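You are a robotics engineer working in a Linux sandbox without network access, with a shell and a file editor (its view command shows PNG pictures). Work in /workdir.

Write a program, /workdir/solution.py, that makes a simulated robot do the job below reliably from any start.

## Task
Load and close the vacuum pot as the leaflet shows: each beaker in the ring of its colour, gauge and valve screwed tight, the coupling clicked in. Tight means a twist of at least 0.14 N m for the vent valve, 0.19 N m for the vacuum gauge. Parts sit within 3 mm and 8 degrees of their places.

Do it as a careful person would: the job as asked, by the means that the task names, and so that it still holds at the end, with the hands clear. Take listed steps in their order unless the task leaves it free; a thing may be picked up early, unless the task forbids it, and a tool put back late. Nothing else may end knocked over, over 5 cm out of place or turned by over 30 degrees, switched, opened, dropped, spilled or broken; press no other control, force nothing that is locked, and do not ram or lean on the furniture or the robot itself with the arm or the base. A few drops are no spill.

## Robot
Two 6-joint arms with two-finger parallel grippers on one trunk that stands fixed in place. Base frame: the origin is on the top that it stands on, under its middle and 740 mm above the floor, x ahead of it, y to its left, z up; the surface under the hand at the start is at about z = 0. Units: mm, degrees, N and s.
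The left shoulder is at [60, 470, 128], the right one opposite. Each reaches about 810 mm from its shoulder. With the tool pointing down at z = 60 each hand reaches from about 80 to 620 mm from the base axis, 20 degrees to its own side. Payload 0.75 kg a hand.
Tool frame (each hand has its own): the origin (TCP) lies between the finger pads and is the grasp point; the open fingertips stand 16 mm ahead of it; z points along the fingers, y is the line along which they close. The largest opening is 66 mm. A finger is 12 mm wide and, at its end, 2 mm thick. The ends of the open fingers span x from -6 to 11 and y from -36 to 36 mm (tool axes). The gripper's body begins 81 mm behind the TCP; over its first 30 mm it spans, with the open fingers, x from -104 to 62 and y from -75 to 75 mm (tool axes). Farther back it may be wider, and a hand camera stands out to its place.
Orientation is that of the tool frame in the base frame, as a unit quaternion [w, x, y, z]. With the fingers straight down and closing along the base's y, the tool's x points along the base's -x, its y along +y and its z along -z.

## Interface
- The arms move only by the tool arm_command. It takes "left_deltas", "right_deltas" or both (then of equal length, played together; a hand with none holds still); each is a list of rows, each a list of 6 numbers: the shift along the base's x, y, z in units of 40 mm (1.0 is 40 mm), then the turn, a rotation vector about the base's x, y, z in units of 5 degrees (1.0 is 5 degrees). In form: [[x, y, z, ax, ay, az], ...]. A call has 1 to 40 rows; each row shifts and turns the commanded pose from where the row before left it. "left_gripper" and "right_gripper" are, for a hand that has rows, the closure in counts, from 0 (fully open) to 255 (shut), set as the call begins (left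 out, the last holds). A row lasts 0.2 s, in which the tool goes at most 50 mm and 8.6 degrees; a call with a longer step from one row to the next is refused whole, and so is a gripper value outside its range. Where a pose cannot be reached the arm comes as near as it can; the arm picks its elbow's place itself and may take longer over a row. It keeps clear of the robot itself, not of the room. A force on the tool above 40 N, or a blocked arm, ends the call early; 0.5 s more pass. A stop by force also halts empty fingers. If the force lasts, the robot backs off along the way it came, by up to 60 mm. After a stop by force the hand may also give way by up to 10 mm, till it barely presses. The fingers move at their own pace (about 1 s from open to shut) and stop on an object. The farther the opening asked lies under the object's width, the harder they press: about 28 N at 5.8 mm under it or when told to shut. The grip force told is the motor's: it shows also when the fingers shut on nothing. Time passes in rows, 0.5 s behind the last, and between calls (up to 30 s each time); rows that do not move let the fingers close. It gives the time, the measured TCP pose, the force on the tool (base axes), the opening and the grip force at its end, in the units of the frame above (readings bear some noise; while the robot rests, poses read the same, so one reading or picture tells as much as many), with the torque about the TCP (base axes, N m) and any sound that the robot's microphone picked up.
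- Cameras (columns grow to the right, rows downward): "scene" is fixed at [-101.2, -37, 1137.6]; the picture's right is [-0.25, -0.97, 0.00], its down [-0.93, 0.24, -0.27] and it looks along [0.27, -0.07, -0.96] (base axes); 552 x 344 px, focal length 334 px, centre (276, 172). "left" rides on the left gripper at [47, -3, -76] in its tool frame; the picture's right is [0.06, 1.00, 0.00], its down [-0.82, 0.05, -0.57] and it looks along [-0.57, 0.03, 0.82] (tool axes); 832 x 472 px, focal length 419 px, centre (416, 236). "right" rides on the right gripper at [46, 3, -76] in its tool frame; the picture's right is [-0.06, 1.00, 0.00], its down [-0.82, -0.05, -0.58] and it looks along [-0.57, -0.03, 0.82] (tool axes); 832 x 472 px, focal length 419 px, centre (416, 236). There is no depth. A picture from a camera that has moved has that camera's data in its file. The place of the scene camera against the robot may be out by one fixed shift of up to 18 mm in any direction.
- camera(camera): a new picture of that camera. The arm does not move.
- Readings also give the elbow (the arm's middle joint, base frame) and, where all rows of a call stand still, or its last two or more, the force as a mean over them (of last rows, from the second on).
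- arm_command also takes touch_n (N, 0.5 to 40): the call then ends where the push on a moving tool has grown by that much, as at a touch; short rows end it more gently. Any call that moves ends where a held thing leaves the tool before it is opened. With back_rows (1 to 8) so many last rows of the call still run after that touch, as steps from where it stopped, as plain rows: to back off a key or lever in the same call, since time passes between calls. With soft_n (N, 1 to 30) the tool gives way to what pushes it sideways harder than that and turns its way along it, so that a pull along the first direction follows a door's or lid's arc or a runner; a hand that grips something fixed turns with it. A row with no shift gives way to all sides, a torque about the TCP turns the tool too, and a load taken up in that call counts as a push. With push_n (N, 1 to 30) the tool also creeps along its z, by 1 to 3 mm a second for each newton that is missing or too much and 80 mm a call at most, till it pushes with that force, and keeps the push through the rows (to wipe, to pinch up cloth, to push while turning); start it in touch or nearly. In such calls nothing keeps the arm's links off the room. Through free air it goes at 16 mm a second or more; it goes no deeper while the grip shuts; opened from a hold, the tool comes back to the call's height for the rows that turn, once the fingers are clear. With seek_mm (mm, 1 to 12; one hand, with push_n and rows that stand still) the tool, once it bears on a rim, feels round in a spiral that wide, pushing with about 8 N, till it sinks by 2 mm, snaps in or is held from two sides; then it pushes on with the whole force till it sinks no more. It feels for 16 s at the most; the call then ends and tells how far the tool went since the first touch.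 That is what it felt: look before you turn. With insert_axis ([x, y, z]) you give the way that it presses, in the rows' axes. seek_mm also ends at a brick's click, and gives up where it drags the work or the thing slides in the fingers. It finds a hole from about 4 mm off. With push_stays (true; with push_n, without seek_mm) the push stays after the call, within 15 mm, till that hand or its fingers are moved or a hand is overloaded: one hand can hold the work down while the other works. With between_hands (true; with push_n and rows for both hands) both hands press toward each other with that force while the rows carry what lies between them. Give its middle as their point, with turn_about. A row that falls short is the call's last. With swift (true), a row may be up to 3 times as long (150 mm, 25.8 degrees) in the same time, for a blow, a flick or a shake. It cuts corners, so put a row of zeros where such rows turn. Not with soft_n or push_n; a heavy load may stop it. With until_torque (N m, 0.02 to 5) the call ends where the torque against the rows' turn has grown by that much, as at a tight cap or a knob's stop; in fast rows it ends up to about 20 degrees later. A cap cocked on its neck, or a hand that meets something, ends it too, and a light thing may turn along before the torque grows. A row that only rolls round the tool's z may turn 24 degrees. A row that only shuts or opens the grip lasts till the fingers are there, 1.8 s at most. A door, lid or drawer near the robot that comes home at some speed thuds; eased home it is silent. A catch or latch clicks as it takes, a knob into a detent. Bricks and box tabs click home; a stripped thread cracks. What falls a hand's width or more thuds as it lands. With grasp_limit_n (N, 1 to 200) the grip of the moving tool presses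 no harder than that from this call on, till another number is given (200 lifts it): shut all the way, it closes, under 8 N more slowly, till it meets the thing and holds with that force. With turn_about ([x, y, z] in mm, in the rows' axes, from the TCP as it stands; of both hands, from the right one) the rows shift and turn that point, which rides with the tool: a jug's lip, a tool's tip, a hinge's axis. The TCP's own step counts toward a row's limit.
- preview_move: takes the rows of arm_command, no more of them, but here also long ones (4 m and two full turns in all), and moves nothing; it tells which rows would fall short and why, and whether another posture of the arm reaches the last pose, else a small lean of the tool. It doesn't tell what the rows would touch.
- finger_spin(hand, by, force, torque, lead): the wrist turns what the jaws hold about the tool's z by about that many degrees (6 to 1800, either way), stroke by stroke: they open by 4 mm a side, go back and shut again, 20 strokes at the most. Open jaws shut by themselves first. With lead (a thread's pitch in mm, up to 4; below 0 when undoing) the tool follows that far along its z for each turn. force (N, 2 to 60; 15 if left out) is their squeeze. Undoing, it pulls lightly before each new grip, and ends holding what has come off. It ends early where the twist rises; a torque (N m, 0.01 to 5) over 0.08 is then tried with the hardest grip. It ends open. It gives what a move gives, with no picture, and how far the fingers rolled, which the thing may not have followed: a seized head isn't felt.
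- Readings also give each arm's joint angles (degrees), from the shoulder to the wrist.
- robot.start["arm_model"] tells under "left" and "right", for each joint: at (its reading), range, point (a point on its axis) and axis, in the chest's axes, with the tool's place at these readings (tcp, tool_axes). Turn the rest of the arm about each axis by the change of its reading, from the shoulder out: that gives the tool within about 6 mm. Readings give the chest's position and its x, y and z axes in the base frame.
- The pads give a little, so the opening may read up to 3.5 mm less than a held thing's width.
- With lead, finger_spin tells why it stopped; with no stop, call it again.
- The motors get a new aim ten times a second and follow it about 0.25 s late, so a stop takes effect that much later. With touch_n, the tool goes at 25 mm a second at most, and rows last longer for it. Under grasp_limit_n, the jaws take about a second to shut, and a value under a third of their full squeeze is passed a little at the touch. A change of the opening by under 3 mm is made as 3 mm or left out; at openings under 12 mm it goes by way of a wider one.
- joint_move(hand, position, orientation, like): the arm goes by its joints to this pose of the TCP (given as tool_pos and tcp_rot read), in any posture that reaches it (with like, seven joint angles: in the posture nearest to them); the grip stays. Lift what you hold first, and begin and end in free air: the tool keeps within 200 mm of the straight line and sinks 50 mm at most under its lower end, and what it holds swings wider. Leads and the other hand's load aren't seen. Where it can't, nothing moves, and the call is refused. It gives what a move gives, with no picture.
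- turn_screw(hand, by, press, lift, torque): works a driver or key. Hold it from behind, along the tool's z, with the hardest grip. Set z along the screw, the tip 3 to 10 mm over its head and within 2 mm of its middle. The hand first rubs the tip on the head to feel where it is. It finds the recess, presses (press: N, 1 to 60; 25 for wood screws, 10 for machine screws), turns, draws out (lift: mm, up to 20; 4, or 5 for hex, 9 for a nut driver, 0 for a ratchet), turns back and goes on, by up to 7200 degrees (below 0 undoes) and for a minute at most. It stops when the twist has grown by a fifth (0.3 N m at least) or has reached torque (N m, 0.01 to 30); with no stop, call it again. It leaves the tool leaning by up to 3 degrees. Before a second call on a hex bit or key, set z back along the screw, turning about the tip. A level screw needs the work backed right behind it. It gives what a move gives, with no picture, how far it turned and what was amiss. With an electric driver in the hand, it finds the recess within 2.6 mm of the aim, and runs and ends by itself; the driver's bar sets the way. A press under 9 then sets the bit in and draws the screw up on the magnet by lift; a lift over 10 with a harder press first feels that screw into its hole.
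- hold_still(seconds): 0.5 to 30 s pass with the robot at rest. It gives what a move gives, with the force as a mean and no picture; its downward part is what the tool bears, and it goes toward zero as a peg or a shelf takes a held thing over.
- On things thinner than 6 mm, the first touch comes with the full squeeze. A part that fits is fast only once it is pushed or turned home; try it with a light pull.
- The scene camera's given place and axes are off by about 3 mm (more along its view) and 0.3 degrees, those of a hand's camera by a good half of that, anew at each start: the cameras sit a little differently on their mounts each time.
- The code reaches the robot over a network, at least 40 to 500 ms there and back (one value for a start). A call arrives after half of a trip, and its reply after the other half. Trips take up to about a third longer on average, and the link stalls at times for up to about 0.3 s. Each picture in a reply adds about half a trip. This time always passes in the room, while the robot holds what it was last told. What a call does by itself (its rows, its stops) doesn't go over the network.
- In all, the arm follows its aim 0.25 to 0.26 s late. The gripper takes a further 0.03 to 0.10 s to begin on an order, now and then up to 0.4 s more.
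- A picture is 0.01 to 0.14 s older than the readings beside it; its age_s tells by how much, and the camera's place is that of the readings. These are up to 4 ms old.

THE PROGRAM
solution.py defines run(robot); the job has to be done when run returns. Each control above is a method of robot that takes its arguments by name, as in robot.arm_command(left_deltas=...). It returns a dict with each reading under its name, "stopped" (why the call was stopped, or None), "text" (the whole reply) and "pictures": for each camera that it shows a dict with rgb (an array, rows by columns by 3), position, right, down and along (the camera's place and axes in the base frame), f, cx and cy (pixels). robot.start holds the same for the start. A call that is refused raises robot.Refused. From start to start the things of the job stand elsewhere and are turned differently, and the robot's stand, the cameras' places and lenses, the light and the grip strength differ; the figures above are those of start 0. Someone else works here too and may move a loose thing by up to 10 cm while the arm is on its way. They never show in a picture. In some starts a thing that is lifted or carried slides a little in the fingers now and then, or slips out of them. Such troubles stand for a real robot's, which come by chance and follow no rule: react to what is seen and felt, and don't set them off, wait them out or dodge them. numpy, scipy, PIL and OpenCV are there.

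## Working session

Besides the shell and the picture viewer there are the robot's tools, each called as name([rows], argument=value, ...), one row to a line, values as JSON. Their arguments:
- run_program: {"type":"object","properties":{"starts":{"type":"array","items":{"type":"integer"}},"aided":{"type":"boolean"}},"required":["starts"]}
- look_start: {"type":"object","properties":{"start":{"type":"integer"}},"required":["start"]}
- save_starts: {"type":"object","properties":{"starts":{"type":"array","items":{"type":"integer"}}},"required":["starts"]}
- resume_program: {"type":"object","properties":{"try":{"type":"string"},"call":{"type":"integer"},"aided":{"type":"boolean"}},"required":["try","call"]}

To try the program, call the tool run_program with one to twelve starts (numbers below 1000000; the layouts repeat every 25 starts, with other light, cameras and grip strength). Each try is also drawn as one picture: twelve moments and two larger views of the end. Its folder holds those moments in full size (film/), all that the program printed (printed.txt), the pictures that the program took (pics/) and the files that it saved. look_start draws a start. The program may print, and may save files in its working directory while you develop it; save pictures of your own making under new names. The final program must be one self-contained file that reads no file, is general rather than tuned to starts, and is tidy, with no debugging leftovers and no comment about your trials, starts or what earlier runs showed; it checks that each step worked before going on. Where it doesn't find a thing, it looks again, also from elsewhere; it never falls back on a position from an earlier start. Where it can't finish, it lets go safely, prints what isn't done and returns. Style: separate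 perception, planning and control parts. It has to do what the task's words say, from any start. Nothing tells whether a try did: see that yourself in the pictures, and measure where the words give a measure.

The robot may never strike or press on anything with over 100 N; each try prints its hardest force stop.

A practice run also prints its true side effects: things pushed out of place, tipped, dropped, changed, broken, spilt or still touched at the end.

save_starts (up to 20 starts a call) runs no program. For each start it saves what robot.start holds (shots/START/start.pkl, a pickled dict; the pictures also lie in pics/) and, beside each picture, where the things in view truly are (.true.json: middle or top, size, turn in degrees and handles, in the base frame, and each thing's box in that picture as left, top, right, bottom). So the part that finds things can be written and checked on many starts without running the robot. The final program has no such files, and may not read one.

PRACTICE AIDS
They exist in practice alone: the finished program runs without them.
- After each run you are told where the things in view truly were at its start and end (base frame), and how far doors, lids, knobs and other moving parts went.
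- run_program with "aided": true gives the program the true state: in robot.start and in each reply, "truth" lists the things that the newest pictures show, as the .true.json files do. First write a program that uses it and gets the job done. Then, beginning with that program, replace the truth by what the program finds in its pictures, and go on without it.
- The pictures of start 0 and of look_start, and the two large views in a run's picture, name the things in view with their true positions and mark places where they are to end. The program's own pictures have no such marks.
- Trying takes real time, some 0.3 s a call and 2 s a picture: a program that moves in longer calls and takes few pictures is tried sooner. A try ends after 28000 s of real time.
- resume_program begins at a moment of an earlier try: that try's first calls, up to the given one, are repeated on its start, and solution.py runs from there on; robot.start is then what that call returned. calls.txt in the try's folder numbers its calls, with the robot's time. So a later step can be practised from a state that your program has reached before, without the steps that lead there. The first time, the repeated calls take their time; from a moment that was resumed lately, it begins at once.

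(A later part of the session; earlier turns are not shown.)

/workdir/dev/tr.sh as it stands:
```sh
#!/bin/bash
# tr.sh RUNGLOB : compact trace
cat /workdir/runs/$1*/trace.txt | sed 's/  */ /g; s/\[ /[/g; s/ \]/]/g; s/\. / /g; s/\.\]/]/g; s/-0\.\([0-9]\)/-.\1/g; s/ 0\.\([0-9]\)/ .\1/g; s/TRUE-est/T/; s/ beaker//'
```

```bash
cd /workdir; cat src/40_plan.py
```

```text
# --------------------------------------------------------------------------------------
# Planning: views, grasps and seats
# --------------------------------------------------------------------------------------

TRAVEL_HEIGHT = 195.0

# Views that cover the right arm's half of the table: target, heading, pitch, distance. The left arm's are mirrored.
SURVEY = [((150, -280, 10), -90, 0, 300), ((170, -280, 10), -40, 15, 280), ((150, -260, 10), 0, -10, 330),
          ((150, -240, 10), 60, -20, 330), ((190, -20, 40), 70, -10, 290), ((190, -20, 40), 120, -5, 260),
          ((120, -240, 10), 135, 0, 300), ((120, -260, 10), 190, -10, 320)]


def view_pose(arm, target, heading, pitch, distance):
    """The tool pose at which the camera looks at a target from a distance."""
    tool = tool_pose([0, 0, 0], heading, pitch)
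    camera = tool @ arm.calibration.camera_in_tool()
    return shifted(tool, target - apply(camera, [0, 0, distance]))


def survey_poses(arm, turned=0.0):
    sign = MIRROR[arm.side]
    views = (view_pose(arm, np.multiply(target, [1, sign, 1]), sign * (heading + turned), pitch, distance)
             for target, heading, pitch, distance in SURVEY)
    return list(filter(arm.reaches, views))


def poses_showing(arm, position, count):
    """Those survey poses, in their order, that have a position nearest to the middle of the picture."""
    def off_centre(tool):
        seen = apply(inverse(tool @ arm.calibration.camera_in_tool()), position)
        return np.arctan2(np.hypot(seen[0] / 1.5, seen[1]), seen[2])

    poses = survey_poses(arm)
    return [poses[index] for index in sorted(np.argsort([off_centre(tool) for tool in poses])[:count])]


def half_middle(side):
    return np.array([150, -250 * MIRROR[side], 0.0])


def rest_pose(side):
    return tool_pose([230, -330 * MIRROR[side], 250], 30 * MIRROR[side])


def watch_pose(side, place):
    """From where a free hand looks on, clear of the other hand at work over a place."""
    return tool_pose([place[0] - 15, place[1] - 220 * MIRROR[side], 145], 86 * MIRROR[side], 30)


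def finger_room(tool, opening, neighbours):
    """How near the open fingers come to other things."""
    fingers = apply(tool, [[0, sign * (opening / 2 + 6), 0] for sign in (1, -1)])[:, :2]
    return min((np.linalg.norm(fingers - other.position[:2], axis=1).min() - other.shape.radius
                for other in neighbours), default=np.inf)


def hand_room(tool, things):
    """How near the gripper's body and the roots of its fingers come to other things."""
    body, roots = grid([-104, -60, -20, 20, 62], [-75, -37, 0, 37, 75], -81), grid([-26, 28], [-45, 45], -50)
    points = apply(tool, np.vstack([body, roots]))
    return min(np.maximum(np.linalg.norm((points - thing.position)[:, :2], axis=1) - thing.shape.radius,
                          points[:, 2] - thing.position[2] - thing.shape.height).min() for thing in things)


class SeatSearch:
    """Where to try a part next: `aim` is an offset (x, y, turn) from where the cameras show its seat.

    `play` is how far off the part still enters; an axis that is given none is not searched.
    """

    def __init__(self, play):
        self.scale = np.array([1 / size if size else 0 for size in play])
        self.spots = grid(*(size * steps_within(3.3, 0.28) if size else 0 for size in play))
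        self.chances = np.exp(-1.5 * np.linalg.norm(self.spots * self.scale, axis=1))
        self.aim = np.zeros(3)
        self.swerves = [np.zeros(3)]

    def _near(self, offset):
        return np.linalg.norm((self.spots - offset) * self.scale, axis=1) < 1

    def missed(self, landing):
        """Go on to the likeliest spot that is left, less what the arm tends to swerve on its way down."""
        self.swerves.append((landing - self.aim) * (self.scale > 0))
        self.chances[self._near(landing)] *= 0.2
        best = max(self.spots, key=lambda spot: self.chances[self._near(spot)].sum())
        self.aim = best - np.mean(self.swerves, axis=0)


class Part:
    """A thing, how it is gripped and where the leaflet wants it: at `seat` in the frame of the thing `base`.

    The TCP grips `grip_height` over the part's foot and `grip_radius` from its axis, where it is `width` wide.
    On its way down the part is lined up at `clearance` over the seat; at `depth` over it the foot passes a narrow
    mouth, and from there it goes `free_depth` deep without force. The part is `engaged` once it stays there by
    itself, `fastened` once it is tight or has clicked, and `placed` once it has been seen to sit right.
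    """

    grip_height = width = opening = weight = 0.0
    release_opening, grip_radius = None, 0.0
    grip_force = FIRM
    clearance = depth = foot_radius = 0.0
    free_depth, least_insertion, greatest_swing = 5.0, 2.2, 12.0
    play = (1.0, 1.0, 0.0)
    watched = False
    slack = last_slack = (0.7, 2.0, 0.7, 8.0)
    unsteady = in_grip(0.8, 0.8, 1.5, 2.0)
    sagging = in_grip(1.2, 0.2, 1.5, 0.5)

    def __init__(self, thing, base, seat):
        self.thing, self.base, self.seat = thing, base, pose(seat)
        self.arm = self.heading = self.released_at = None
        self.search = SeatSearch(self.play)
        self.engaged = self.fastened = self.placed = False

    def target(self, lift=0.0):
        return shifted(self.base.pose @ self.seat, [0, 0, lift])

    def deviation(self):
        """Its shift against its seat, its tilt and, if that matters, its turn."""
        offset = inverse(self.target()) @ self.thing.pose
        return offset[:3, 3], tilt_of(offset), yaw_of(offset) * self.thing.shape.keyed

    def landing(self):
        """Where it has come down, in the terms of its seat search."""
        shift, _, yaw = self.deviation()
        return np.r_[shift[:2], yaw]

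    def insertion(self):
        """How far the middle of its foot is past the mouth."""
        return self.depth - self.deviation()[0][2]

    def has_entered(self):
        """Whether its foot is past the mouth all round."""
        return self.insertion() - self.foot_radius * np.radians(self.deviation()[1]) > self.least_insertion

    def is_seated(self, tolerance):
        shift, tilt, yaw = self.deviation()
        return self.has_entered() and np.linalg.norm(shift) < tolerance and np.hypot(tilt, yaw) < 6.5

    def hangs_askew(self):
        """Whether it has swung farther in the fingers than the hand can make up for."""
        return tilt_of(self.thing.place) > self.greatest_swing

    def grip_point(self):
        return apply(self.thing.pose, [0, 0, self.grip_height])

    def gripped(self):
        """Its place against the tool, once the closing pads have drawn it to their middle."""
        place = inverse(self.arm.tool) @ self.thing.pose
        across = apply(place, [0, 0, self.grip_height])[1]
        return shifted(place, [0, 0.7 * (np.copysign(self.grip_radius, across) - across), 0])

    def grasps(self, neighbours):
        """Tool poses for gripping the part, the best first."""
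        side = self.arm.side
        tools = [tool_pose(self.grip_point(), azimuth(side, self.thing.position) + turned * MIRROR[side])
                 for turned in (0, -20, 20, -40, 40, -60, 60, -80, 80)]
        return sorted(tools, key=lambda tool: -min(finger_room(tool, self.opening, neighbours), 15))

    def seat_azimuth(self):
        return azimuth(self.arm.side, self.target()[:3, 3])

    def headings(self):
        """Headings for the hand that puts a round part down, the best first."""
        return [self.seat_azimuth()]

    def holding_pose(self, lift, drop=0.0):
        """The tool pose from which sinking by `drop` brings the held part to `lift` over its seat."""
        x, y, yaw = self.search.aim
        place = self.target(lift) @ pose([x, y, 0], about_z(yaw))
        if not self.thing.shape.keyed:
            place = place @ pose([0, 0, 0], about_z(self.heading - heading_of(place @ inverse(self.thing.place))))
        return self.arm.above(place @ inverse(self.thing.place), drop)


class Carrier(Part):
    """Its mouth is the top of the pot's rib."""

    grip_height, width, opening, weight = 46.0, 15.0, 40.0, 0.1
    clearance, depth, foot_radius = 80.0, 37.3, 75.0
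    play = (0.0, 0.0, 1.1)
    watched = True
    slack = last_slack = (0.6, 2.0, 0.8, 0.5)

    def landing(self):
        """Only the notch is narrow, and a shift moves that as a turn does."""
        _, shift, yaw = super().landing()
        return np.array([0, 0, yaw + np.degrees(shift / self.foot_radius)])

    def grasps(self, neighbours):
        """The post is gripped so that the hand looks away from its shoulder once the notch is at the rib."""
        heading = self.seat_azimuth() + yaw_of(self.thing.pose) - yaw_of(self.target())
        return [tool_pose(self.grip_point(), heading + turned * MIRROR[self.arm.side])
                for turned in (20, 0, 45, -45, 90, -90)]


class Beaker(Part):
    grip_height, width, opening, release_opening, grip_force, weight = 48.0, 36.5, 54.0, 48.0, 15.0, 0.05
    clearance, depth, foot_radius = 72.0, 12.0, 16.6
    slack, last_slack = (0.8, 2.0, 1.0, 8.0), (0.5, 3.0, 1.5, 8.0)

    def grasps(self, neighbours):
        if np.linalg.norm(self.deviation()[0]) < 30:
            return [tool_pose(self.grip_point(), heading) for heading in self.headings()]
        return super().grasps(neighbours)

    def headings(self):
        """The fingers close across the line to the carrier's post, where they have most room."""
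        outward = bearing(self.target()[:3, 3] - self.base.position)
        return sorted((outward, outward + 180), key=lambda heading: abs(wrap(heading - self.seat_azimuth())))


class Ring(Part):
    grip_height, grip_radius, width, opening, release_opening, weight = 21.0, 86.7, 8.8, 30.0, 20.0, 0.06
    clearance, depth, foot_radius, least_insertion = 30.0, 5.0, 82.0, 1.3
    play = (1.5, 1.5, 0.0)
    watched = True
    unsteady = in_grip(1.0, 0.8, 3.0, 4.0)

    def grasps(self, neighbours):
        """By its wall, on the side away from the robot."""
        quarter = 90 * MIRROR[self.arm.side]
        return [tool_pose(self.grip_point() + self.grip_radius * direction(heading - quarter), heading)
                for heading in self.headings()]

    def headings(self):
        return [heading * MIRROR[self.arm.side] for heading in (90, 60, 30, 0)]


class Lid(Part):
    grip_height, width, opening, weight = 44.0, 21.9, 44.0, 0.4
    clearance, depth, foot_radius, least_insertion = 30.0, 6.0, 76.0, 1.8
    play = (2.0, 2.0, 0.0)
    watched = True
    slack = last_slack = (0.7, 2.0, 0.7, 1.0)

    def grasps(self, neighbours):
        return [tool_pose(self.grip_point(), yaw_of(self.thing.pose) + 90 * MIRROR[self.arm.side])]


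class Fitting(Part):
    """It goes into a port of the lid."""

    free_depth, greatest_swing = 4.0, 45.0
    play = (0.9, 0.9, 0.0)
    slack, last_slack = (0.8, 2.0, 1.2, 8.0), (0.45, 3.0, 2.2, 12.0)
    unsteady = in_grip(0.4, 0.5, 1.2, 0.1)
    sagging = in_grip(0.2, 0.1, 0.5, 0.1)

    def __init__(self, thing, lid, port):
        super().__init__(thing, lid, [0, port, LID.height - self.depth])


class Threaded(Fitting):
    """It is screwed in by TURN degrees, in strokes that make use of the wrist's range."""

    PITCH, TURN, STROKE = 1.5, 1440.0, 320.0
    depth = 10.0
    running_force = tight = 0.0

    def __init__(self, thing, lid, port):
        super().__init__(thing, lid, port)
        self.turned, self.twists = 0.0, []

    def has_slid(self):
        """Whether it sits too far off in the fingers to be turned by them."""
        if self.thing.holder is None:
            return False
        return np.linalg.norm(self.grip_point() - self.arm.tool[:3, 3]) > 4 or tilt_of(self.thing.place) > 4

    def tightness(self):
        """The last twists felt, beyond the friction of the first ones, as a multiple of what counts as tight."""
        if len(self.twists) < 2:
            return 0.0
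        friction = np.median(self.twists[:5]) if len(self.twists) > 4 else 0.15
        return (np.mean(self.twists[-2:]) - min(friction, 0.15)) / self.tight

    def stroke_start(self):
        """The heading from which the wrist can turn a whole stroke."""
        return self.seat_azimuth() + self.STROKE / 2

    def regrip_pose(self):
        """Round the fitting as it stands, at the height that its turns so far have brought it to."""
        point = self.target(self.grip_height + self.PITCH * max(self.TURN - self.turned, 0) / 360)[:3, 3]
        return tool_pose([*self.grip_point()[:2], point[2]], self.stroke_start())

    def headings(self):
        """Looking across the lid's bar, the camera sees the ports on both sides of the fingers."""
        return [yaw_of(self.base.pose) + 180, self.stroke_start()]


class Gauge(Threaded):
    grip_height, width, opening, release_opening, weight = 37.0, 44.7, 66.0, 57.0, 0.08
    running_force, tight = 6.0, 0.19


class Valve(Threaded):
    grip_height, width, opening, release_opening, weight = 38.0, 24.5, 44.0, 36.0, 0.04
    running_force, tight = 11.0, 0.14


class Coupling(Fitting):
    """It is carried by its sleeve, and pushed home by fingers that close on its barb and bear on the sleeve."""

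    BARB_HEIGHT, BARB_WIDTH = 53.0, 8.5
    grip_height, width, opening, release_opening, weight = 32.5, 16.5, 32.0, 25.0, 0.03
    depth = 14.0

    def regrip_pose(self):
        return tool_pose([*self.target()[:2, 3], self.thing.position[2] + self.BARB_HEIGHT], self.seat_azimuth())

    def grasps(self, neighbours):
        """Close to the shoulder the hand has to lean outwards and grip with the near edge of its pads."""
        outward = azimuth(self.arm.side, self.thing.position)
        return [tool_pose(self.grip_point() + offset * direction(outward), outward - 7 * MIRROR[self.arm.side], -15)
                for offset in np.arange(3, 12, 1.0)]

    def headings(self):
        return [self.seat_azimuth() + turned * MIRROR[self.arm.side] for turned in (10, -10)]


class Fallen(Part):
    """A fitting that has toppled. Gripped with the hand leaning one way and put down with it leaning the other, it
    comes a quarter turn nearer to upright. Where there is no room for that, it is first just moved."""

    TAKING_PITCH, STEEPEST_PITCH = -30.0, 66.0
    slack = (2.0, 1.0, 1.0, 8.0)
    unsteady = in_grip(0.8, 0.5, 2.0, 1.0)
    sagging = Fitting.sagging

    def __init__(self, fitting, obstacles):
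        super().__init__(fitting.thing, fitting.base, [0, 0, 0])
        self.arm, self.obstacles = fitting.arm, obstacles
        self.width, self.weight = fitting.width, fitting.weight
        self.opening = min(fitting.width + 18, FULL_OPENING)

    def grasp_at(self, heading, pitch):
        """The pads take the widest section, as deeply as the ground lets their tips."""
        drop = self.thing.shape.rest() - 2.5 - 6 * np.sin(np.radians(abs(pitch)))
        depth = max(16 - drop / np.cos(np.radians(pitch)), 0)
        return tool_pose(self.thing.position, heading, pitch) @ pose([-2.5, 0, -depth])

    def grasps(self, neighbours):
        if self.thing.shape.keyed:
            headings = [yaw_of(self.thing.pose), yaw_of(self.thing.pose) + 180]
        else:
            headings = azimuth(self.arm.side, self.thing.position) + np.array([0, 40, -40, 80, -80, 120, -120, 160])
        turning = [(heading, self.TAKING_PITCH) for heading in (headings[:1] if self.thing.shape.keyed else headings)]
        moving = [(heading, pitch) for pitch in (0, -15, 15, 30, -30) for heading in headings]
        tools = (self.grasp_at(*way) for way in turning + moving)
        return [tool for tool in tools if hand_room(tool, self.obstacles) > 6
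                and self.arm.reaches(tool) and self.arm.reaches(shifted(tool, [0, 0, 100]))]

    def gripped(self):
        """One that stands on its head has no front, so it is given the hand's."""
        if self.thing.shape.keyed:
            return super().gripped()
        return super().gripped() @ pose([0, 0, 0], about_z(heading_of(self.arm.tool) - yaw_of(self.thing.pose)))

    def setting(self):
        """How far it can be turned as it is held, and the tool pose that sets it down so on a free spot."""
        shape = self.thing.shape
        for turned, heading in itertools.product((min(shape.tilt, 90), 0), (180, 150, 120, 90)):
            spot = half_middle(self.arm.side) + [60, 0, BOARD_TOP + shape.rest(turned)]
            tool = pose(spot, about_z(heading * MIRROR[self.arm.side]) @ about_y(-turned)) @ inverse(self.thing.place)
            if -tool[2, 2] > np.cos(np.radians(self.STEEPEST_PITCH)) and self.arm.reaches(tool):
                return turned, tool
        raise Setback(f"the {self.thing.name} cannot be set down")
```

```bash
cd /workdir; cat dev/off.py; cat dev/wrap.py; cat dev/mkstate.py; cat dev/build.py; ls runs/062_start146 | head -40; ls runs/062_start146/pics | wc -l
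```

```text
import pickle,glob,sys,time,os
src=''.join(open(f).read() for f in sorted(glob.glob('/workdir/src/*.py')))
open('/tmp/sol.py','w').write(src); sys.path.insert(0,'/tmp')
exec(compile(src,'/tmp/sol.py','exec'))
np.set_printoptions(suppress=True,linewidth=220,precision=2)
def mkcal(s,m):
    c=Calibration(s); c.mount=m; return c
def load_survey(d):
    log=pickle.load(open(d+'/log.pkl','rb')); st=log[0][2]
    cal={s:mkcal(s,inverse(forward(s,read_joints(st,s))[0])@camera_pose(st['pictures'][s])) for s in SIDES}
    pics=[];last=st
    for n,k,r in log:
        if 'left_tool_pos' in r: last=r
        if n=='camera' and k['camera']!='scene':
            s=k['camera']; p=Picture(r['pictures'][s],cal[s],last[s+'_gripper_width']); p.truth=r.get('truth'); p.last=last; pics.append(p)
    return cal,pics,log
def overlay(p,items,sc=1):
    im=cv2.resize(p.rgb.astype(np.uint8),None,fx=sc,fy=sc,interpolation=cv2.INTER_CUBIC)
    for u,col in items:
        for a,b in (u+.5)*sc-.5:
            if abs(a)<9000 and abs(b)<9000: cv2.circle(im,(int(a*16),int(b*16)),10,col,-1,cv2.LINE_AA,4)
    return im
def mosaic(ims,cols,sc=1,f='/workdir/pics/v.png',rot=True):
    ims=[cv2.resize(np.ascontiguousarray(i[::-1,::-1]) if rot else i,None,fx=sc,fy=sc,interpolation=cv2.INTER_AREA) for i in ims]
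    while len(ims)%cols: ims.append(np.zeros_like(ims[0]))
    cv2.imwrite(f,np.vstack([np.hstack(ims[i:i+cols]) for i in range(0,len(ims),cols)])[:,:,::-1])
DIRS=['/workdir/runs/030_start0']+sorted(glob.glob('/workdir/runs/031_*'))
TN={'pot':'vacuum pot','carrier':'beaker carrier','lid':'acrylic lid','ring':'sealing ring','red1':'red resin beaker','red2':'red resin beaker','pl1':'white resin beaker|grey resin beaker','pl2':'white resin beaker|grey resin beaker','gauge':'vacuum gauge','valve':'vent valve','coupling':'hose coupling'}
def make_things(): return {n:Thing(n,s,z) for n,s,z in (('pot',POT,0),('carrier',CARRIER,8),('lid',LID,8),('ring',RING,8),('red1',RED_BEAKER,8),('red2',RED_BEAKER,8),('gauge',GAUGE,15),('valve',VALVE,15),('coupling',COUPLING,11),('pl1',PLAIN_BEAKER,8),('pl2',PLAIN_BEAKER,8))}
def truth_of(log):
    T={}
    for n,k,r in log:
        if n=='camera':
            for nm in set(t['name'] for t in r['truth']):
                ts=[t for t in r['truth'] if t['name']==nm]
                if len(ts)>=len(T.get(nm,[])): T[nm]=ts
    return T
def compare(T,tr):
    A=[];B=[];Y=[];N=[]
    for n,t in T.items():
        if not t.known: continue
        c=min((x for nm in TN[n].split('|') for x in tr[nm]),key=lambda x:np.hypot(*(np.array(x['centre'][:2])-t.position[:2]))); A.append(t.position[:2]);B.append(c['centre'][:2]);N.append(n);Y.append(wrap(yaw_of(t.pose)-c['yaw']-90) if t.shape.keyed else np.nan)
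    A=np.array(A)@[1,1j];B=np.array(B)@[1,1j]; w=np.ones(len(A))
    for i in range(5):
        a,b=np.average(A,weights=w),np.average(B,weights=w); r=np.sum(w*(B-b)*np.conj(A-a)); r/=abs(r); e=(A-a)*r+b-B; w=1/(1+abs(e)**2)
    return {n:(x,y+np.degrees(np.angle(r))) for n,x,y in zip(N,e,Y)}
def load_est(d):
    cal,pics,log=load_survey(d); T=make_things(); S=Scene(cal.values(),T.values()); e,pl,C=pickle.load(open(d+'/est.pkl','rb')); S.covariance=C
    for s in SIDES: cal[s].errors[:]=e[s]
    for n,t in T.items(): t.place=pl[n]; t.known=True
    return cal,pics,log,T,S
def crop(S,t,p,size=300,margin=1.25,draw=True,seen=None):
    seen=t.seen_from(p) if seen is None else seen; pts,tg,num=t.shape.outline(inverse(seen)[:3,3]); h=S.hidden(t,seen,pts,p); u=p.project(apply(seen,pts[~h] if (~h).any() else pts))
    ua=p.project(apply(seen,np.vstack([pts,[0,0,0]]))); c=(ua.min(0)+ua.max(0))/2; r=max((ua.max(0)-ua.min(0)).max()/2*margin,20); k=size/2/r
    M=np.array([[k,0,size/2-k*c[0]],[0,k,size/2-k*c[1]]]); im=cv2.warpAffine(p.rgb,M,(size,size),flags=cv2.INTER_CUBIC); im=np.clip(im*230.0/max(np.percentile(im,99),60),0,255).astype(np.uint8)
    if draw:
        for a,b in u*k+M[:,2]: cv2.circle(im,(int(a*16),int(b*16)),12,(0,255,0),-1,cv2.LINE_AA,4)
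    return im
def load12(run):
    st=pickle.load(open('/workdir/shots/12/start.pkl','rb')); log=pickle.load(open(glob.glob('/workdir/runs/%03d_*'%run)[0]+'/log.pkl','rb'))
    cal={s:mkcal(s,inverse(forward(s,read_joints(st,s))[0])@camera_pose(st['pictures'][s])) for s in SIDES}
    pics=[];last=log[0][2]
    for i,(n,k,r) in enumerate(log):
        if 'left_tool_pos' in r: last=r
        if n=='camera' and k['camera']!='scene' and 'left_tool_pos' in last:
            s=k['camera']; p=Picture(r['pictures'][s],cal[s],last[s+'_gripper_width']); p.truth=r.get('truth'); p.last=last; p.i=i; pics.append(p)
    return cal,pics,log
CAL12={'right':[.25,.23,-.47,-1.02,-1.04,-.78,-5.08,1.74,-.79,-.06,-.21,1.08,1.61,-.75,.07,-.15,-.03],'left':[-.55,-.1,-.06,1.94,1.97,1.33,6.34,2.51,.84,.03,.13,1.02,.62,-.48,-.13,-.02,-.02]}
def scene12(run):
    cal,pics,log=load12(run); T=make_things(); S=Scene(cal.values(),T.values())
    for s in SIDES: cal[s].errors[:]=CAL12[s]; S.forget(cal[s],np.diag((Calibration.SPREAD*0.1)**2))
    return cal,pics,log,T,S
def resid(si,names=None):
    num,res,q,scale,u,n=si.detail; out=[]
    for k in np.unique(num):
        m=(num==k)&(q>0); out.append('%d:%d/%d %+.2f~%.2f'%(k,m.sum(),(num==k).sum(),np.median(res[m]/scale[m]) if m.any() else 0,np.std(res[m]/scale[m]) if m.any() else 0))
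    return ' '.join(out)
NAMES=['pot','carrier','red beaker','white beaker','grey beaker','red beaker 2','ring','lid','gauge','valve','coupling']
class FakeArm:
    def __init__(s,c,j): s.calibration=c; s.joints=j; s.side=c.side
    @property
    def tool(s): return s.calibration.tool(s.joints)
def load_log(run):
    f=open(glob.glob('/workdir/runs/%s*/log.pk'%run)[0],'rb'); L={}
    while 1:
        try: r=pickle.load(f); L[r[0]]=r
        except EOFError: return L
def moment(rec):
    n,side,sh,truth,st=rec; arms={}
    for s in SIDES:
        c=mkcal(s,st['cal'][s][0]); c.errors=st['cal'][s][1].copy(); arms[s]=FakeArm(c,st['cal'][s][4])
    T={n:Thing(n,sp,z) for n,sp,z in zip(NAMES,(POT,CARRIER,RED_BEAKER,PLAIN_BEAKER,PLAIN_BEAKER,RED_BEAKER,RING,LID,GAUGE,VALVE,COUPLING),(0,8,8,8,8,8,8,8,15,15,11))}
    S=Scene([a.calibration for a in arms.values()],T.values()); S.covariance=st['cov'].astype(float); S.truth=truth; S.arms=arms
    for t,(p,h,k) in zip(T.values(),st['things']): t.place,t.holder,t.base,t.known=p,arms.get(h),S.things[h] if isinstance(h,int) else None,k
    for t,i in zip(T.values(),st.get('postures',[])): t.shape=t.postures[i]
    sh=dict(sh); sh['rgb']=cv2.imdecode(sh['rgb'],1)
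    return S,T,Picture(sh,arms[side].calibration,st['cal'][side][5])
def draw(S,ts,p):
    it=[]
    for t in ts:
        se=t.seen_from(p); pts,_,_=t.shape.outline(inverse(se)[:3,3]); P=apply(se,pts); ok=~S.hidden(t,se,pts,p)&(P[:,2]>10); sh=p.shows(P)
        it+=[(p.project(P[ok&sh]),(0,255,0)),(p.project(P[ok&~sh]),(0,90,255))]
    return overlay(p,it)


# ---- development wrapper ----
import pickle,time,base64,traceback,zlib
np.set_printoptions(suppress=True,linewidth=220,precision=1)
TN={'pot':'vacuum pot','carrier':'beaker carrier','lid':'acrylic lid','sealing ring':'sealing ring','red beaker':'red resin beaker','white beaker':'white resin beaker','grey beaker':'grey resin beaker','vacuum gauge':'vacuum gauge','vent valve':'vent valve','hose coupling':'hose coupling'}
class Rec:
    def __init__(s,robot):
        s.r=robot; s.start=robot.start; s.Refused=robot.Refused; s.clock=0; s.n=s.n0=0; s.truth=[]; s.f=open('trace.txt','w'); s.g=open('log.pk','wb'); s.t0=time.time()
    def say(s,*a): print('%d %.0f'%(s.n,s.clock),*a,file=s.f,flush=True)
    def __getattr__(s,n):
        def f(**k):
            if s.n-s.n0>LIMIT: raise SystemError('call limit')
            rep=getattr(s.r,n)(**k); s.n+=1; s.clock=rep.get('clock',s.clock)
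            if n=='camera': s.truth=rep.get('truth') or []; s.shot=rep['pictures'][k['camera']]
            x=[l for l in rep.get('text','').split('\n') if not l.startswith(('left','right','chest','clock')) and l]
            if n!='camera' and n!='preview_move' and (x or rep.get('stopped')): s.say('   reply',n,x,rep.get('stopped'))
            return rep
        return f
def state_of(job):
    return dict(picked={s:a.picked_at for s,a in job.arms.items()},cal={s:(a.calibration.mount,a.calibration.errors.copy(),a.bias.copy(),a.load,a.joints.copy(),a.opening,a.aim.copy(),a.calibration.mount_readings) for s,a in job.arms.items()},cov=job.scene.covariance.astype(np.float32),
      things=[(t.place,t.holder.side if t.holder else job.scene.things.index(t.base) if t.base else None,t.known) for t in job.scene.things],postures=[t.postures.index(t.shape) for t in job.scene.things],parts=[dict({k:getattr(p,k) for k in ('placed','fastened','engaged','turned','heading','picked_at','released_at') if hasattr(p,k)},arm=p.arm and p.arm.side) for p in job.parts])
def restore(job,st):
    for s,a in job.arms.items(): a.calibration.mount,a.calibration.errors,a.bias,a.load=st['cal'][s][:4]; a.calibration.mount_readings=(st['cal'][s]+(1,))[7]
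    for s,a in job.arms.items(): a.picked_at=st.get('picked',{}).get(s)
    job.scene.covariance=st['cov'].astype(float)
    for t,(p,h,k) in zip(job.scene.things,st['things']): t.place,t.holder,t.base,t.known=p,job.arms.get(h),job.scene.things[h] if isinstance(h,int) else None,k
    for t,i in zip(job.scene.things,st.get('postures',[])): t.shape=t.postures[i]
    for p,d in zip(job.parts,st['parts']):
        if isinstance(d,tuple): d=dict(placed=d[0],fastened=d[1],turned=d[2],engaged=d[0] or d[2]>0,arm=d[3][0],picked_at=d[3][1])
        p.__dict__.update(d,arm=job.arms.get(d['arm']))
def instrument(R):
    def true(t):
        c=[x for x in R.truth if x['name']==TN[t.name]]
        if not c: return ''
        c=min(c,key=lambda x:np.hypot(*(np.array(x['centre'][:2])-t.position[:2])))
        if t.toppled: return 'TRUE-est %s t%d z%d'%(np.array(c['centre'])-apply(t.pose@t.shape.tipping,[0,0,c['size'][2]/2]),c['tilt'],c['foot_top_z'][0])
        m=apply(t.pose,[0,0,(c['foot_top_z'][1]-c['foot_top_z'][0])/2])
        return 'TRUE-est %s y%.0f t%d z%d'%(np.array(c['centre'])-m,wrap(c['yaw']+90-yaw_of(t.pose)) if t.shape.keyed else 0,c['tilt'],c['foot_top_z'][0])
    def hook(cls,name,after=None,before=None):
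        old=getattr(cls,name)
        def new(self,*a,**k):
            if before: before(self,*a,**k)
            r=old(self,*a,**k)
            if after: after(self,r,*a,**k)
            return r
        setattr(cls,name,new)
    def observe(S,t,p):
        si=S.sight(t,p); su=S.fuse(t,si) if si else -1; tag=''
        if su>=S.GATE and t.holder is None and t.pixel_size(p)>.45: tag='(%.0f)'%su; su=S.fuse(t,si,3)
        R.say('  obs',t.name,'H' if t.holder else '',p.calibration.side[0],'#%d'%p.n,'sup %.2f n%d s%.0f'%(si.support,si.count,su)+tag if si else 'NONE',t.position,'tilt %.1f'%tilt_of(t.pose),true(t))
        return si is not None and su<S.GATE
    Scene.observe=observe
    hook(Arm,'_read',lambda A,r,rep:setattr(A,'force',np.array(rep[A.side+'_ft_force'],float)))
    def snapped(arm,p):
        job=R.job; p.n=R.n; sh=dict(R.shot); sh['rgb']=cv2.imencode('.png',np.asarray(sh['rgb'],np.uint8),[cv2.IMWRITE_PNG_COMPRESSION,1])[1]
        pickle.dump((R.n,arm.side,sh,R.truth,state_of(job)),R.g); R.g.flush()
    hook(Arm,'snap',snapped)
    def st(A): return '%s %s h%.0f f%s tw%.2f w%.1f'%(A.side[0],A.tool[:3,3],heading_of(A.tool),A.force.round(),A.twist,A.opening)
    hook(Arm,'move',lambda A,r,g,*a,**k:R.say(' move',st(A),'e',-pose_error(A.tool,g)[:3]))
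    hook(Arm,'settle',lambda A,r,g,s,point=(0,0,0),*a,**k:R.say(' settle',st(A),'e',-pose_error(A.tool,g,point)))
    for n in ('sink','roll','press','grip','back_off'): hook(Arm,n,lambda A,r,*a,n=n,**k:R.say(' '+n,np.round(a,1),st(A)))
    for n in ('pick','stand_up','set_down','enter','screw_in','click_in','inspect','recover','line_up','start_afresh','put_back'):
        hook(Job,n,before=lambda J,p,*a,n=n,**k:R.say(n.upper(),p.thing.name,'real %.0f'%(time.time()-R.t0),(a[1:],p.search.aim) if n=='line_up' else ''))
    hook(Job,'find_again',before=lambda J,t:R.say('FIND',t.name),after=lambda J,r,t:R.say('FOUND',t.name,t.position,getattr(t.shape,'tilt',0),'%.0f'%yaw_of(t.pose),true(t)))
    def save(J,p,tag='fit'): pickle.dump(state_of(J),open('state_%d.pkl'%R.n,'wb')); R.say('CHECKPOINT',R.n,tag,p.thing.name)
    hook(Job,'fit',before=save)
    for n in ('enter','screw_in','click_in'): hook(Job,n,before=lambda J,p,*a,n=n:save(J,p,n))
    hook(Job,'inspect',lambda J,r,p,a:R.say('PLACED',p.thing.name,p.deviation()[0],'%.1f %.1f'%p.deviation()[1:]))
    hook(Job,'goes_in',lambda J,r,p,a:R.say('ENTERED' if r else 'MISSED',p.thing.name,p.deviation()[0],'%.1f %.1f ins %.1f'%(*p.deviation()[1:],p.insertion()),'grip',apply(p.thing.place,[0,0,p.grip_height]),'%.1f'%tilt_of(p.thing.place)))
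    hook(Job,'tighten',lambda J,r,p:R.say('TIGHT',p.thing.name,'%.0f %.2f'%(p.turned,p.tightness()),' '.join('%d'%(100*x) for x in p.twists)))
    hook(Job,'verify',lambda J,r:R.say('VERIFIED',*['%.1f'%np.linalg.norm(p.deviation()[0]) for p in J.parts]))
    hook(Job,'survey',lambda J,r:[R.say('  found',t.name,t.position,'%.1f'%yaw_of(t.pose)) for t in J.scene.things])
    jf=open('joints.txt','w'); play=Arm._play
    def played(A,aims,*a,**k):
        import sys as _s
        q=A.joints.copy(); t=A.tool[:3,3]; mid=A._lag(q)[0]; play(A,aims,*a,**k); f=_s._getframe(1); nm=f.f_code.co_name
        if nm=='_follow': nm=f.f_back.f_code.co_name
        F=lambda v:' '.join('%5.2f'%x for x in v)
        print(R.n,A.side[0],nm[:6].ljust(6),'| ask',F(A.aim-q-mid),'| dq',F(A.joints-q),'| dx',F(A.tool[:3,3]-t),'| q',F(A.joints),'| b',F(A.bias[:5]),'| t %.2f'%R.clock,'| lag',F(A.aim-A.joints),'| load %.2f'%A.load,file=jf,flush=True)
    Arm._play=played
    old=Setback.__init__
    def init(e,m): old(e,m); R.say('SETBACK',m)
    Setback.__init__=init
real_run=run
def run(robot):
    global Job
    R=Rec(robot); instrument(R)
    try:
        if RESUME:
            st=pickle.loads(zlib.decompress(base64.b64decode(RESUME))); R.n=R.n0=st['n']
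            robot.start['pictures']={s:dict(position=[0,0,0],right=[1,0,0],down=[0,1,0],along=[0,0,1]) for s in SIDES}
            job=Job(R); restore(job,st); job.survey=lambda:None
            fit=job.fit; job.fit=lambda p:None if p.placed or (STOP and job.parts.index(p)>=STOP) else fit(p)
        else: job=Job(R)
        R.job=job; Job=lambda r:job; real_run(R)
    except Exception:
        R.say(traceback.format_exc()); print(traceback.format_exc()[-300:])
    R.say('END real %.0f cpu %.0f'%(time.time()-R.t0,time.process_time()))
import pickle,glob,sys
d=glob.glob('/workdir/runs/%s*'%sys.argv[1])[0]; f=open(d+'/log.pk','rb')
while 1:
    r=pickle.load(f)
    if r[0]==int(sys.argv[2]): pickle.dump(r[4],open(d+'/state_%d.pkl'%r[0],'wb')); break
import sys,glob,pickle,zlib,base64
src=''.join(open(f).read() for f in sorted(glob.glob('/workdir/src/*.py')))
if sys.argv[1]=='dev':
    res=None; stop=0
    if len(sys.argv)>2:
        st=pickle.load(open(glob.glob('/workdir/runs/%s*/state_%s.pkl'%(sys.argv[2],sys.argv[3]))[0],'rb')); st['n']=int(sys.argv[3]); res=base64.b64encode(zlib.compress(pickle.dumps(st))).decode()
        stop=int(sys.argv[4]) if len(sys.argv)>4 else 0
    src+=open('/workdir/dev/wrap.py').read()+'RESUME=%r\nSTOP=%d\nLIMIT=%s\n'%(res,stop,__import__('os').environ.get('LIMIT',1800))
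if __import__('os').environ.get('EXP'): src+=open('/workdir/dev/'+__import__('os').environ['EXP']).read()
compile(src,'s','exec'); open('/workdir/solution.py','w').write(src)
calls.txt
film
film.png
joints.txt
log.pk
pics
printed.txt
solution.py
state_1004.pkl
state_1058.pkl
state_1141.pkl
state_1205.pkl
state_1258.pkl
state_1288.pkl
state_1363.pkl
state_1382.pkl
state_208.pkl
state_329.pkl
state_392.pkl
state_448.pkl
state_495.pkl
state_549.pkl
state_56.pkl
state_599.pkl
state_619.pkl
state_656.pkl
state_707.pkl
state_75.pkl
state_761.pkl
state_806.pkl
state_867.pkl
state_912.pkl
state_935.pkl
trace.txt
808
```

```bash
cd /workdir; dev/tr.sh 062_start146 | awk '$1>=56 && $1<=110' | cut -c1-170 | grep -v reply | head -70; echo ....; dev/tr.sh 062_start146 | awk '$1>=1363 && $1<=1445' | grep -E "obs|SETB|FIND|INJ|ENTER|LINE" | cut -c1-170
```

```text
56 100 move r [229 -329.5 249.1] h30 f[1 4 -6] tw0.01 w65.9 e [-1 .5 -.9]
56 100 found pot [185.2 -17.6 -0] -2.5
56 100 found carrier [69.2 182 7.9] -.6
56 100 found red [237.1 -237.1 8] -.0
56 100 found white [164.5 -308.9 8] .0
56 100 found grey [165 -236.9 8] .0
56 100 found red [236.5 -309.1 8] .0
56 100 found sealing ring [200.6 -272.9 7.9] 1.9
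56 100 found lid [208.6 298.3 8.1] -.6
56 100 found vacuum gauge [35.5 -262.2 15] .0
56 100 found vent valve [35.9 -187.2 15] -.0
56 100 found hose coupling [35.3 -337.3 11] -.0
56 100 CHECKPOINT 56 fit carrier
56 100 INJECT pot 8 -95 yaw 2
57 131 grip [66] r [229.6 -329.7 254.7] h32 f[3 1 4] tw0.03 w65.9
58 135 move r [170.7 -245.2 195.6] h86 f[5 7 6] tw0.09 w65.9 e [1.1 .4 .6]
59 136 move r [170.1 -244.8 145.3] h86 f[2 -1 7] tw0.17 w65.9 e [0.5 .8 .3]
59 136 PICK carrier real 192 
61 138 grip [66] l [232.7 327.7 255] h-27 f[-0 -0 -2] tw-.01 w65.9
62 142 move l [69.4 168.6 195.6] h-96 f[0 11 -4] tw0.07 w65.9 e [-.3 1.5 .6]
63 144 move l [71 167.6 154.5] h-96 f[-0 -1 7] tw0.02 w65.9 e [1.3 .6 .6]
65 144 obs carrier l #65 sup .88 n459 s2 [69.2 182.2 7.9] tilt .0 T [-3.2 -3.2 .1] y1 t0 z8
66 146 grip [40] l [70.9 167.6 154.7] h-96 f[-0 -1 -2] tw0.04 w40.0
68 148 move l [68.7 180.7 99.3] h-97 f[0 -2 7] tw-.08 w40.0 e [-.6 -1.5 .3]
70 149 obs carrier l #70 sup .89 n427 s2 [69.2 182 7.9] tilt .0 T [-3.2 -3 .1] y1 t0 z8
70 149 settle l [68.4 181.1 98.8] h-97 f[-1 2 -1] tw0.02 w40.0 e [-.8 -.9 -.2 .2 -.1 -.4]
71 152 move l [69.1 181.5 53.6] h-96 f[0 -2 6] tw-.06 w40.0 e [-.1 -.5 -.3]
73 153 obs carrier l #73 sup .86 n397 s2 [69.1 182.1 7.9] tilt .0 T [-3.1 -3.1 .1] y1 t0 z8
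73 153 settle l [68.7 181.9 53.4] h-96 f[-1 -1 -0] tw0.00 w40.0 e [-.4 -.2 -.6 .1 -0 -.2]
74 155 grip [0 200] l [69.1 181.8 53.6] h-97 f[-0 -0 0] tw0.06 w15.2
75 157 move l [68.4 182.6 81.9] h-97 f[1 1 -10] tw-.01 w15.2 e [-.7 .8 -1.7]
75 157 CHECKPOINT 75 enter carrier
75 157 ENTER carrier real 206 
75 157 LINE_UP carrier real 206 ((80.0,), array([0., 0., 0]))
76 159 move l [66.8 182.4 141.2] h-97 f[0 1 -9] tw-.02 w15.2 e [-1.6 -.2 -1.1]
77 163 move l [185.8 -24.8 144.4] h-96 f[-6 22 -7] tw0.01 w15.2 e [1.2 1.1 2.1]
81 166 obs carrier H l #79 sup .91 n236 s-0 [185.8 -24.2 98.6] tilt .0 T [-1.8 -2.8 .9] y1 t0 z99
81 166 obs carrier H r #81 sup .71 n669 s14 [185.7 -24.3 98.9] tilt .3 T [-1.7 -2.8 .6] y1 t0 z99
81 166 obs pot l #79 NONE [184.6 -25.8 -0] tilt .1 T [-1.6 5.8 0] y-2 t0 z0
81 166 obs pot r #81 sup .56 n315 s22(33) [186.5 -25.4 -0] tilt .1 T [-3.5 5.4 0] y-2 t0 z0
82 168 move l [187.4 -25.8 135.9] h-96 f[1 -5 5] tw-.03 w15.2 e [0.9 .1 2.1]
85 169 obs carrier H l #84 sup .91 n240 s2 [187.5 -25.1 89.8] tilt .1 T [-3.4 -1.9 -.3] y0 t0 z90
85 169 obs carrier H r #85 sup .83 n667 s10 [187.7 -25.3 89.9] tilt .1 T [-3.7 -1.7 -.4] y0 t0 z90
85 169 obs pot l #84 NONE [186.8 -25.4 -0] tilt .1 T [-3.8 5.4 0] y-2 t0 z0
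85 169 obs pot r #85 sup .60 n298 s22(35) [188.3 -24.8 -0] tilt .1 T [-5.4 4.7 0] y-2 t0 z0
88 174 settle l [188.4 -25.2 133.5] h-96 f[3 -15 4] tw0.03 w15.2 e [-.2 .1 -.3 .3 .2 -0]
91 174 obs carrier H l #90 sup .90 n240 s1 [188 -24.3 87.6] tilt .4 T [-5.2 -1.5 -.6] y0 t0 z87
91 174 obs carrier H r #91 sup .85 n669 s1 [188.1 -24.3 87.7] tilt .4 T [-5.2 -1.5 -.7] y0 t0 z87
91 174 obs pot l #90 NONE [188.3 -24.8 -0] tilt .1 T [-5.4 4.8 0] y-2 t0 z0
91 174 obs pot r #91 sup .59 n298 s20 [189.6 -23.8 -0] tilt .1 T [-6.7 3.8 0] y-2 t0 z0
93 178 settle l [189.5 -24.8 133.4] h-96 f[-1 1 -3] tw0.00 w15.2 e [-.3 -.3 -.5 .5 .1 -.1]
96 179 obs carrier H l #95 sup .90 n241 s0 [189.2 -23.6 88] tilt .6 T [-6.3 -1.1 -.5] y0 t0 z88
96 179 obs carrier H r #96 sup .85 n669 s4 [189.4 -23.6 88.1] tilt .5 T [-6.4 -1.2 -.6] y0 t0 z88
96 179 obs pot l #95 NONE [189.7 -23.7 -0] tilt .0 T [-6.8 3.7 0] y-2 t0 z0
96 179 obs pot r #96 sup .58 n298 s12 [190.1 -23 -0] tilt .1 T [-7.2 3.1 0] y-2 t0 z0
96 179 LINE_UP carrier real 231 ((37.3, 7.0), array([0., 0., 0]))
97 182 move l [190.1 -19.3 108.3] h-96 f[-3 6 16] tw-.07 w15.2 e [-.2 4.6 10.1]
100 183 obs carrier H l #99 NONE [190.3 -18.9 62.2] tilt .4 T [-7.1 -1.4 -15.7] y1 t12 z47
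100 183 obs carrier H r #100 NONE [190.3 -18.9 62.2] tilt .4 T [-7.1 -1.4 -15.7] y1 t12 z47
100 183 obs carrier H l #99 sup .88 n266 s55 [190.3 -18.9 62.2] tilt .4 T [-7.1 -1.4 -15.7] y1 t12 z47
100 183 obs carrier H r #100 sup .77 n657 s49 [190.3 -18.9 62.2] tilt .4 T [-7.1 -1.4 -15.7] y1 t12 z47
100 183 obs carrier H l #99 sup .90 n265 s7 [190.8 -25.3 63.5] tilt 12.4 T [-7.1 -4.5 -16] y1 t12 z47
100 183 obs carrier H r #100 sup .82 n654 s9 [190.6 -25.1 63.4] tilt 12.3 T [-7 -4.5 -15.9] y1 t12 z47
100 183 obs pot l #99 NONE [190 -23.2 -0] tilt .1 T [-7.1 3.2 0] y-2 t0 z0
100 183 obs pot r #100 sup .63 n370 s6 [189.9 -23.2 -.1] tilt .1 T [-7 3.2 .1] y-2 t0 z0
100 183 SETBACK the carrier hangs askew in the fingers
100 183 RECOVER carrier real 241 
105 192 back_off [12] l [189.8 -19.4 120.5] h-96 f[2 -5 -6] tw-.01 w15.2
105 192 START_AFRESH carrier real 248 
105 192 PUT_BACK carrier real 248 
....
1363 2042 obs vent valve r #1363 sup .80 n92 s0 [188.1 40.3 102.3] tilt .5 T [-6.3 -1.3 -.3] y0 t0 z102
1363 2042 obs lid r #1363 sup .70 n251 s11 [188.7 -19.7 68.2] tilt .1 T [-5.7 -1.3 -.2] y1 t0 z68
1363 2042 obs pot r #1363 NONE [189.8 -15.9 .1] tilt .0 T [-6.8 -4.1 -.1] y-3 t0 z0
1363 2042 INJECT pot 30 43 yaw 4
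1370 2053 obs hose coupling r #1370 sup .84 n103 s3 [38.9 -337.8 11] tilt .0 T [-3.9 -3.3 -0] y0 t0 z11
1375 2058 obs hose coupling r #1375 sup .90 n105 s1 [38.7 -337.9 11] tilt .0 T [-3.7 -3.1 -0] y0 t0 z11
1379 2063 obs hose coupling r #1379 sup .80 n101 s4 [38.8 -337.8 11] tilt .0 T [-3.8 -3.2 -0] y0 t0 z11
1382 2068 ENTER hose coupling real 2871 
1382 2068 LINE_UP hose coupling real 2871 ((14.0, 7.0), array([0., 0., 0]))
1386 2077 obs hose coupling H r #1386 sup .88 n52 s2 [216 -62 168.6] tilt .6 T [-5.8 -1.9 -.1] y0 t1 z168
1386 2077 obs lid r #1386 NONE [210.9 .7 68.2] tilt .1 T [-27.9 -21.7 -.2] y-3 t0 z68
1386 2077 obs pot r #1386 NONE [211.8 4.6 .1] tilt .0 T [-28.8 -24.6 -.1] y-6 t0 z0
1386 2077 obs lid r #1386 NONE [210.9 .7 68.2] tilt .1 T [-27.9 -21.7 -.2] y-3 t0 z68
1386 2077 obs pot r #1386 NONE [211.8 4.6 .1] tilt .0 T [-28.8 -24.6 -.1] y-6 t0 z0
1386 2077 SETBACK the lid is not where it was
1387 2079 FIND pot
1443 2191 SETBACK the pot is nowhere to be seen
1444 2206 FIND pot
```

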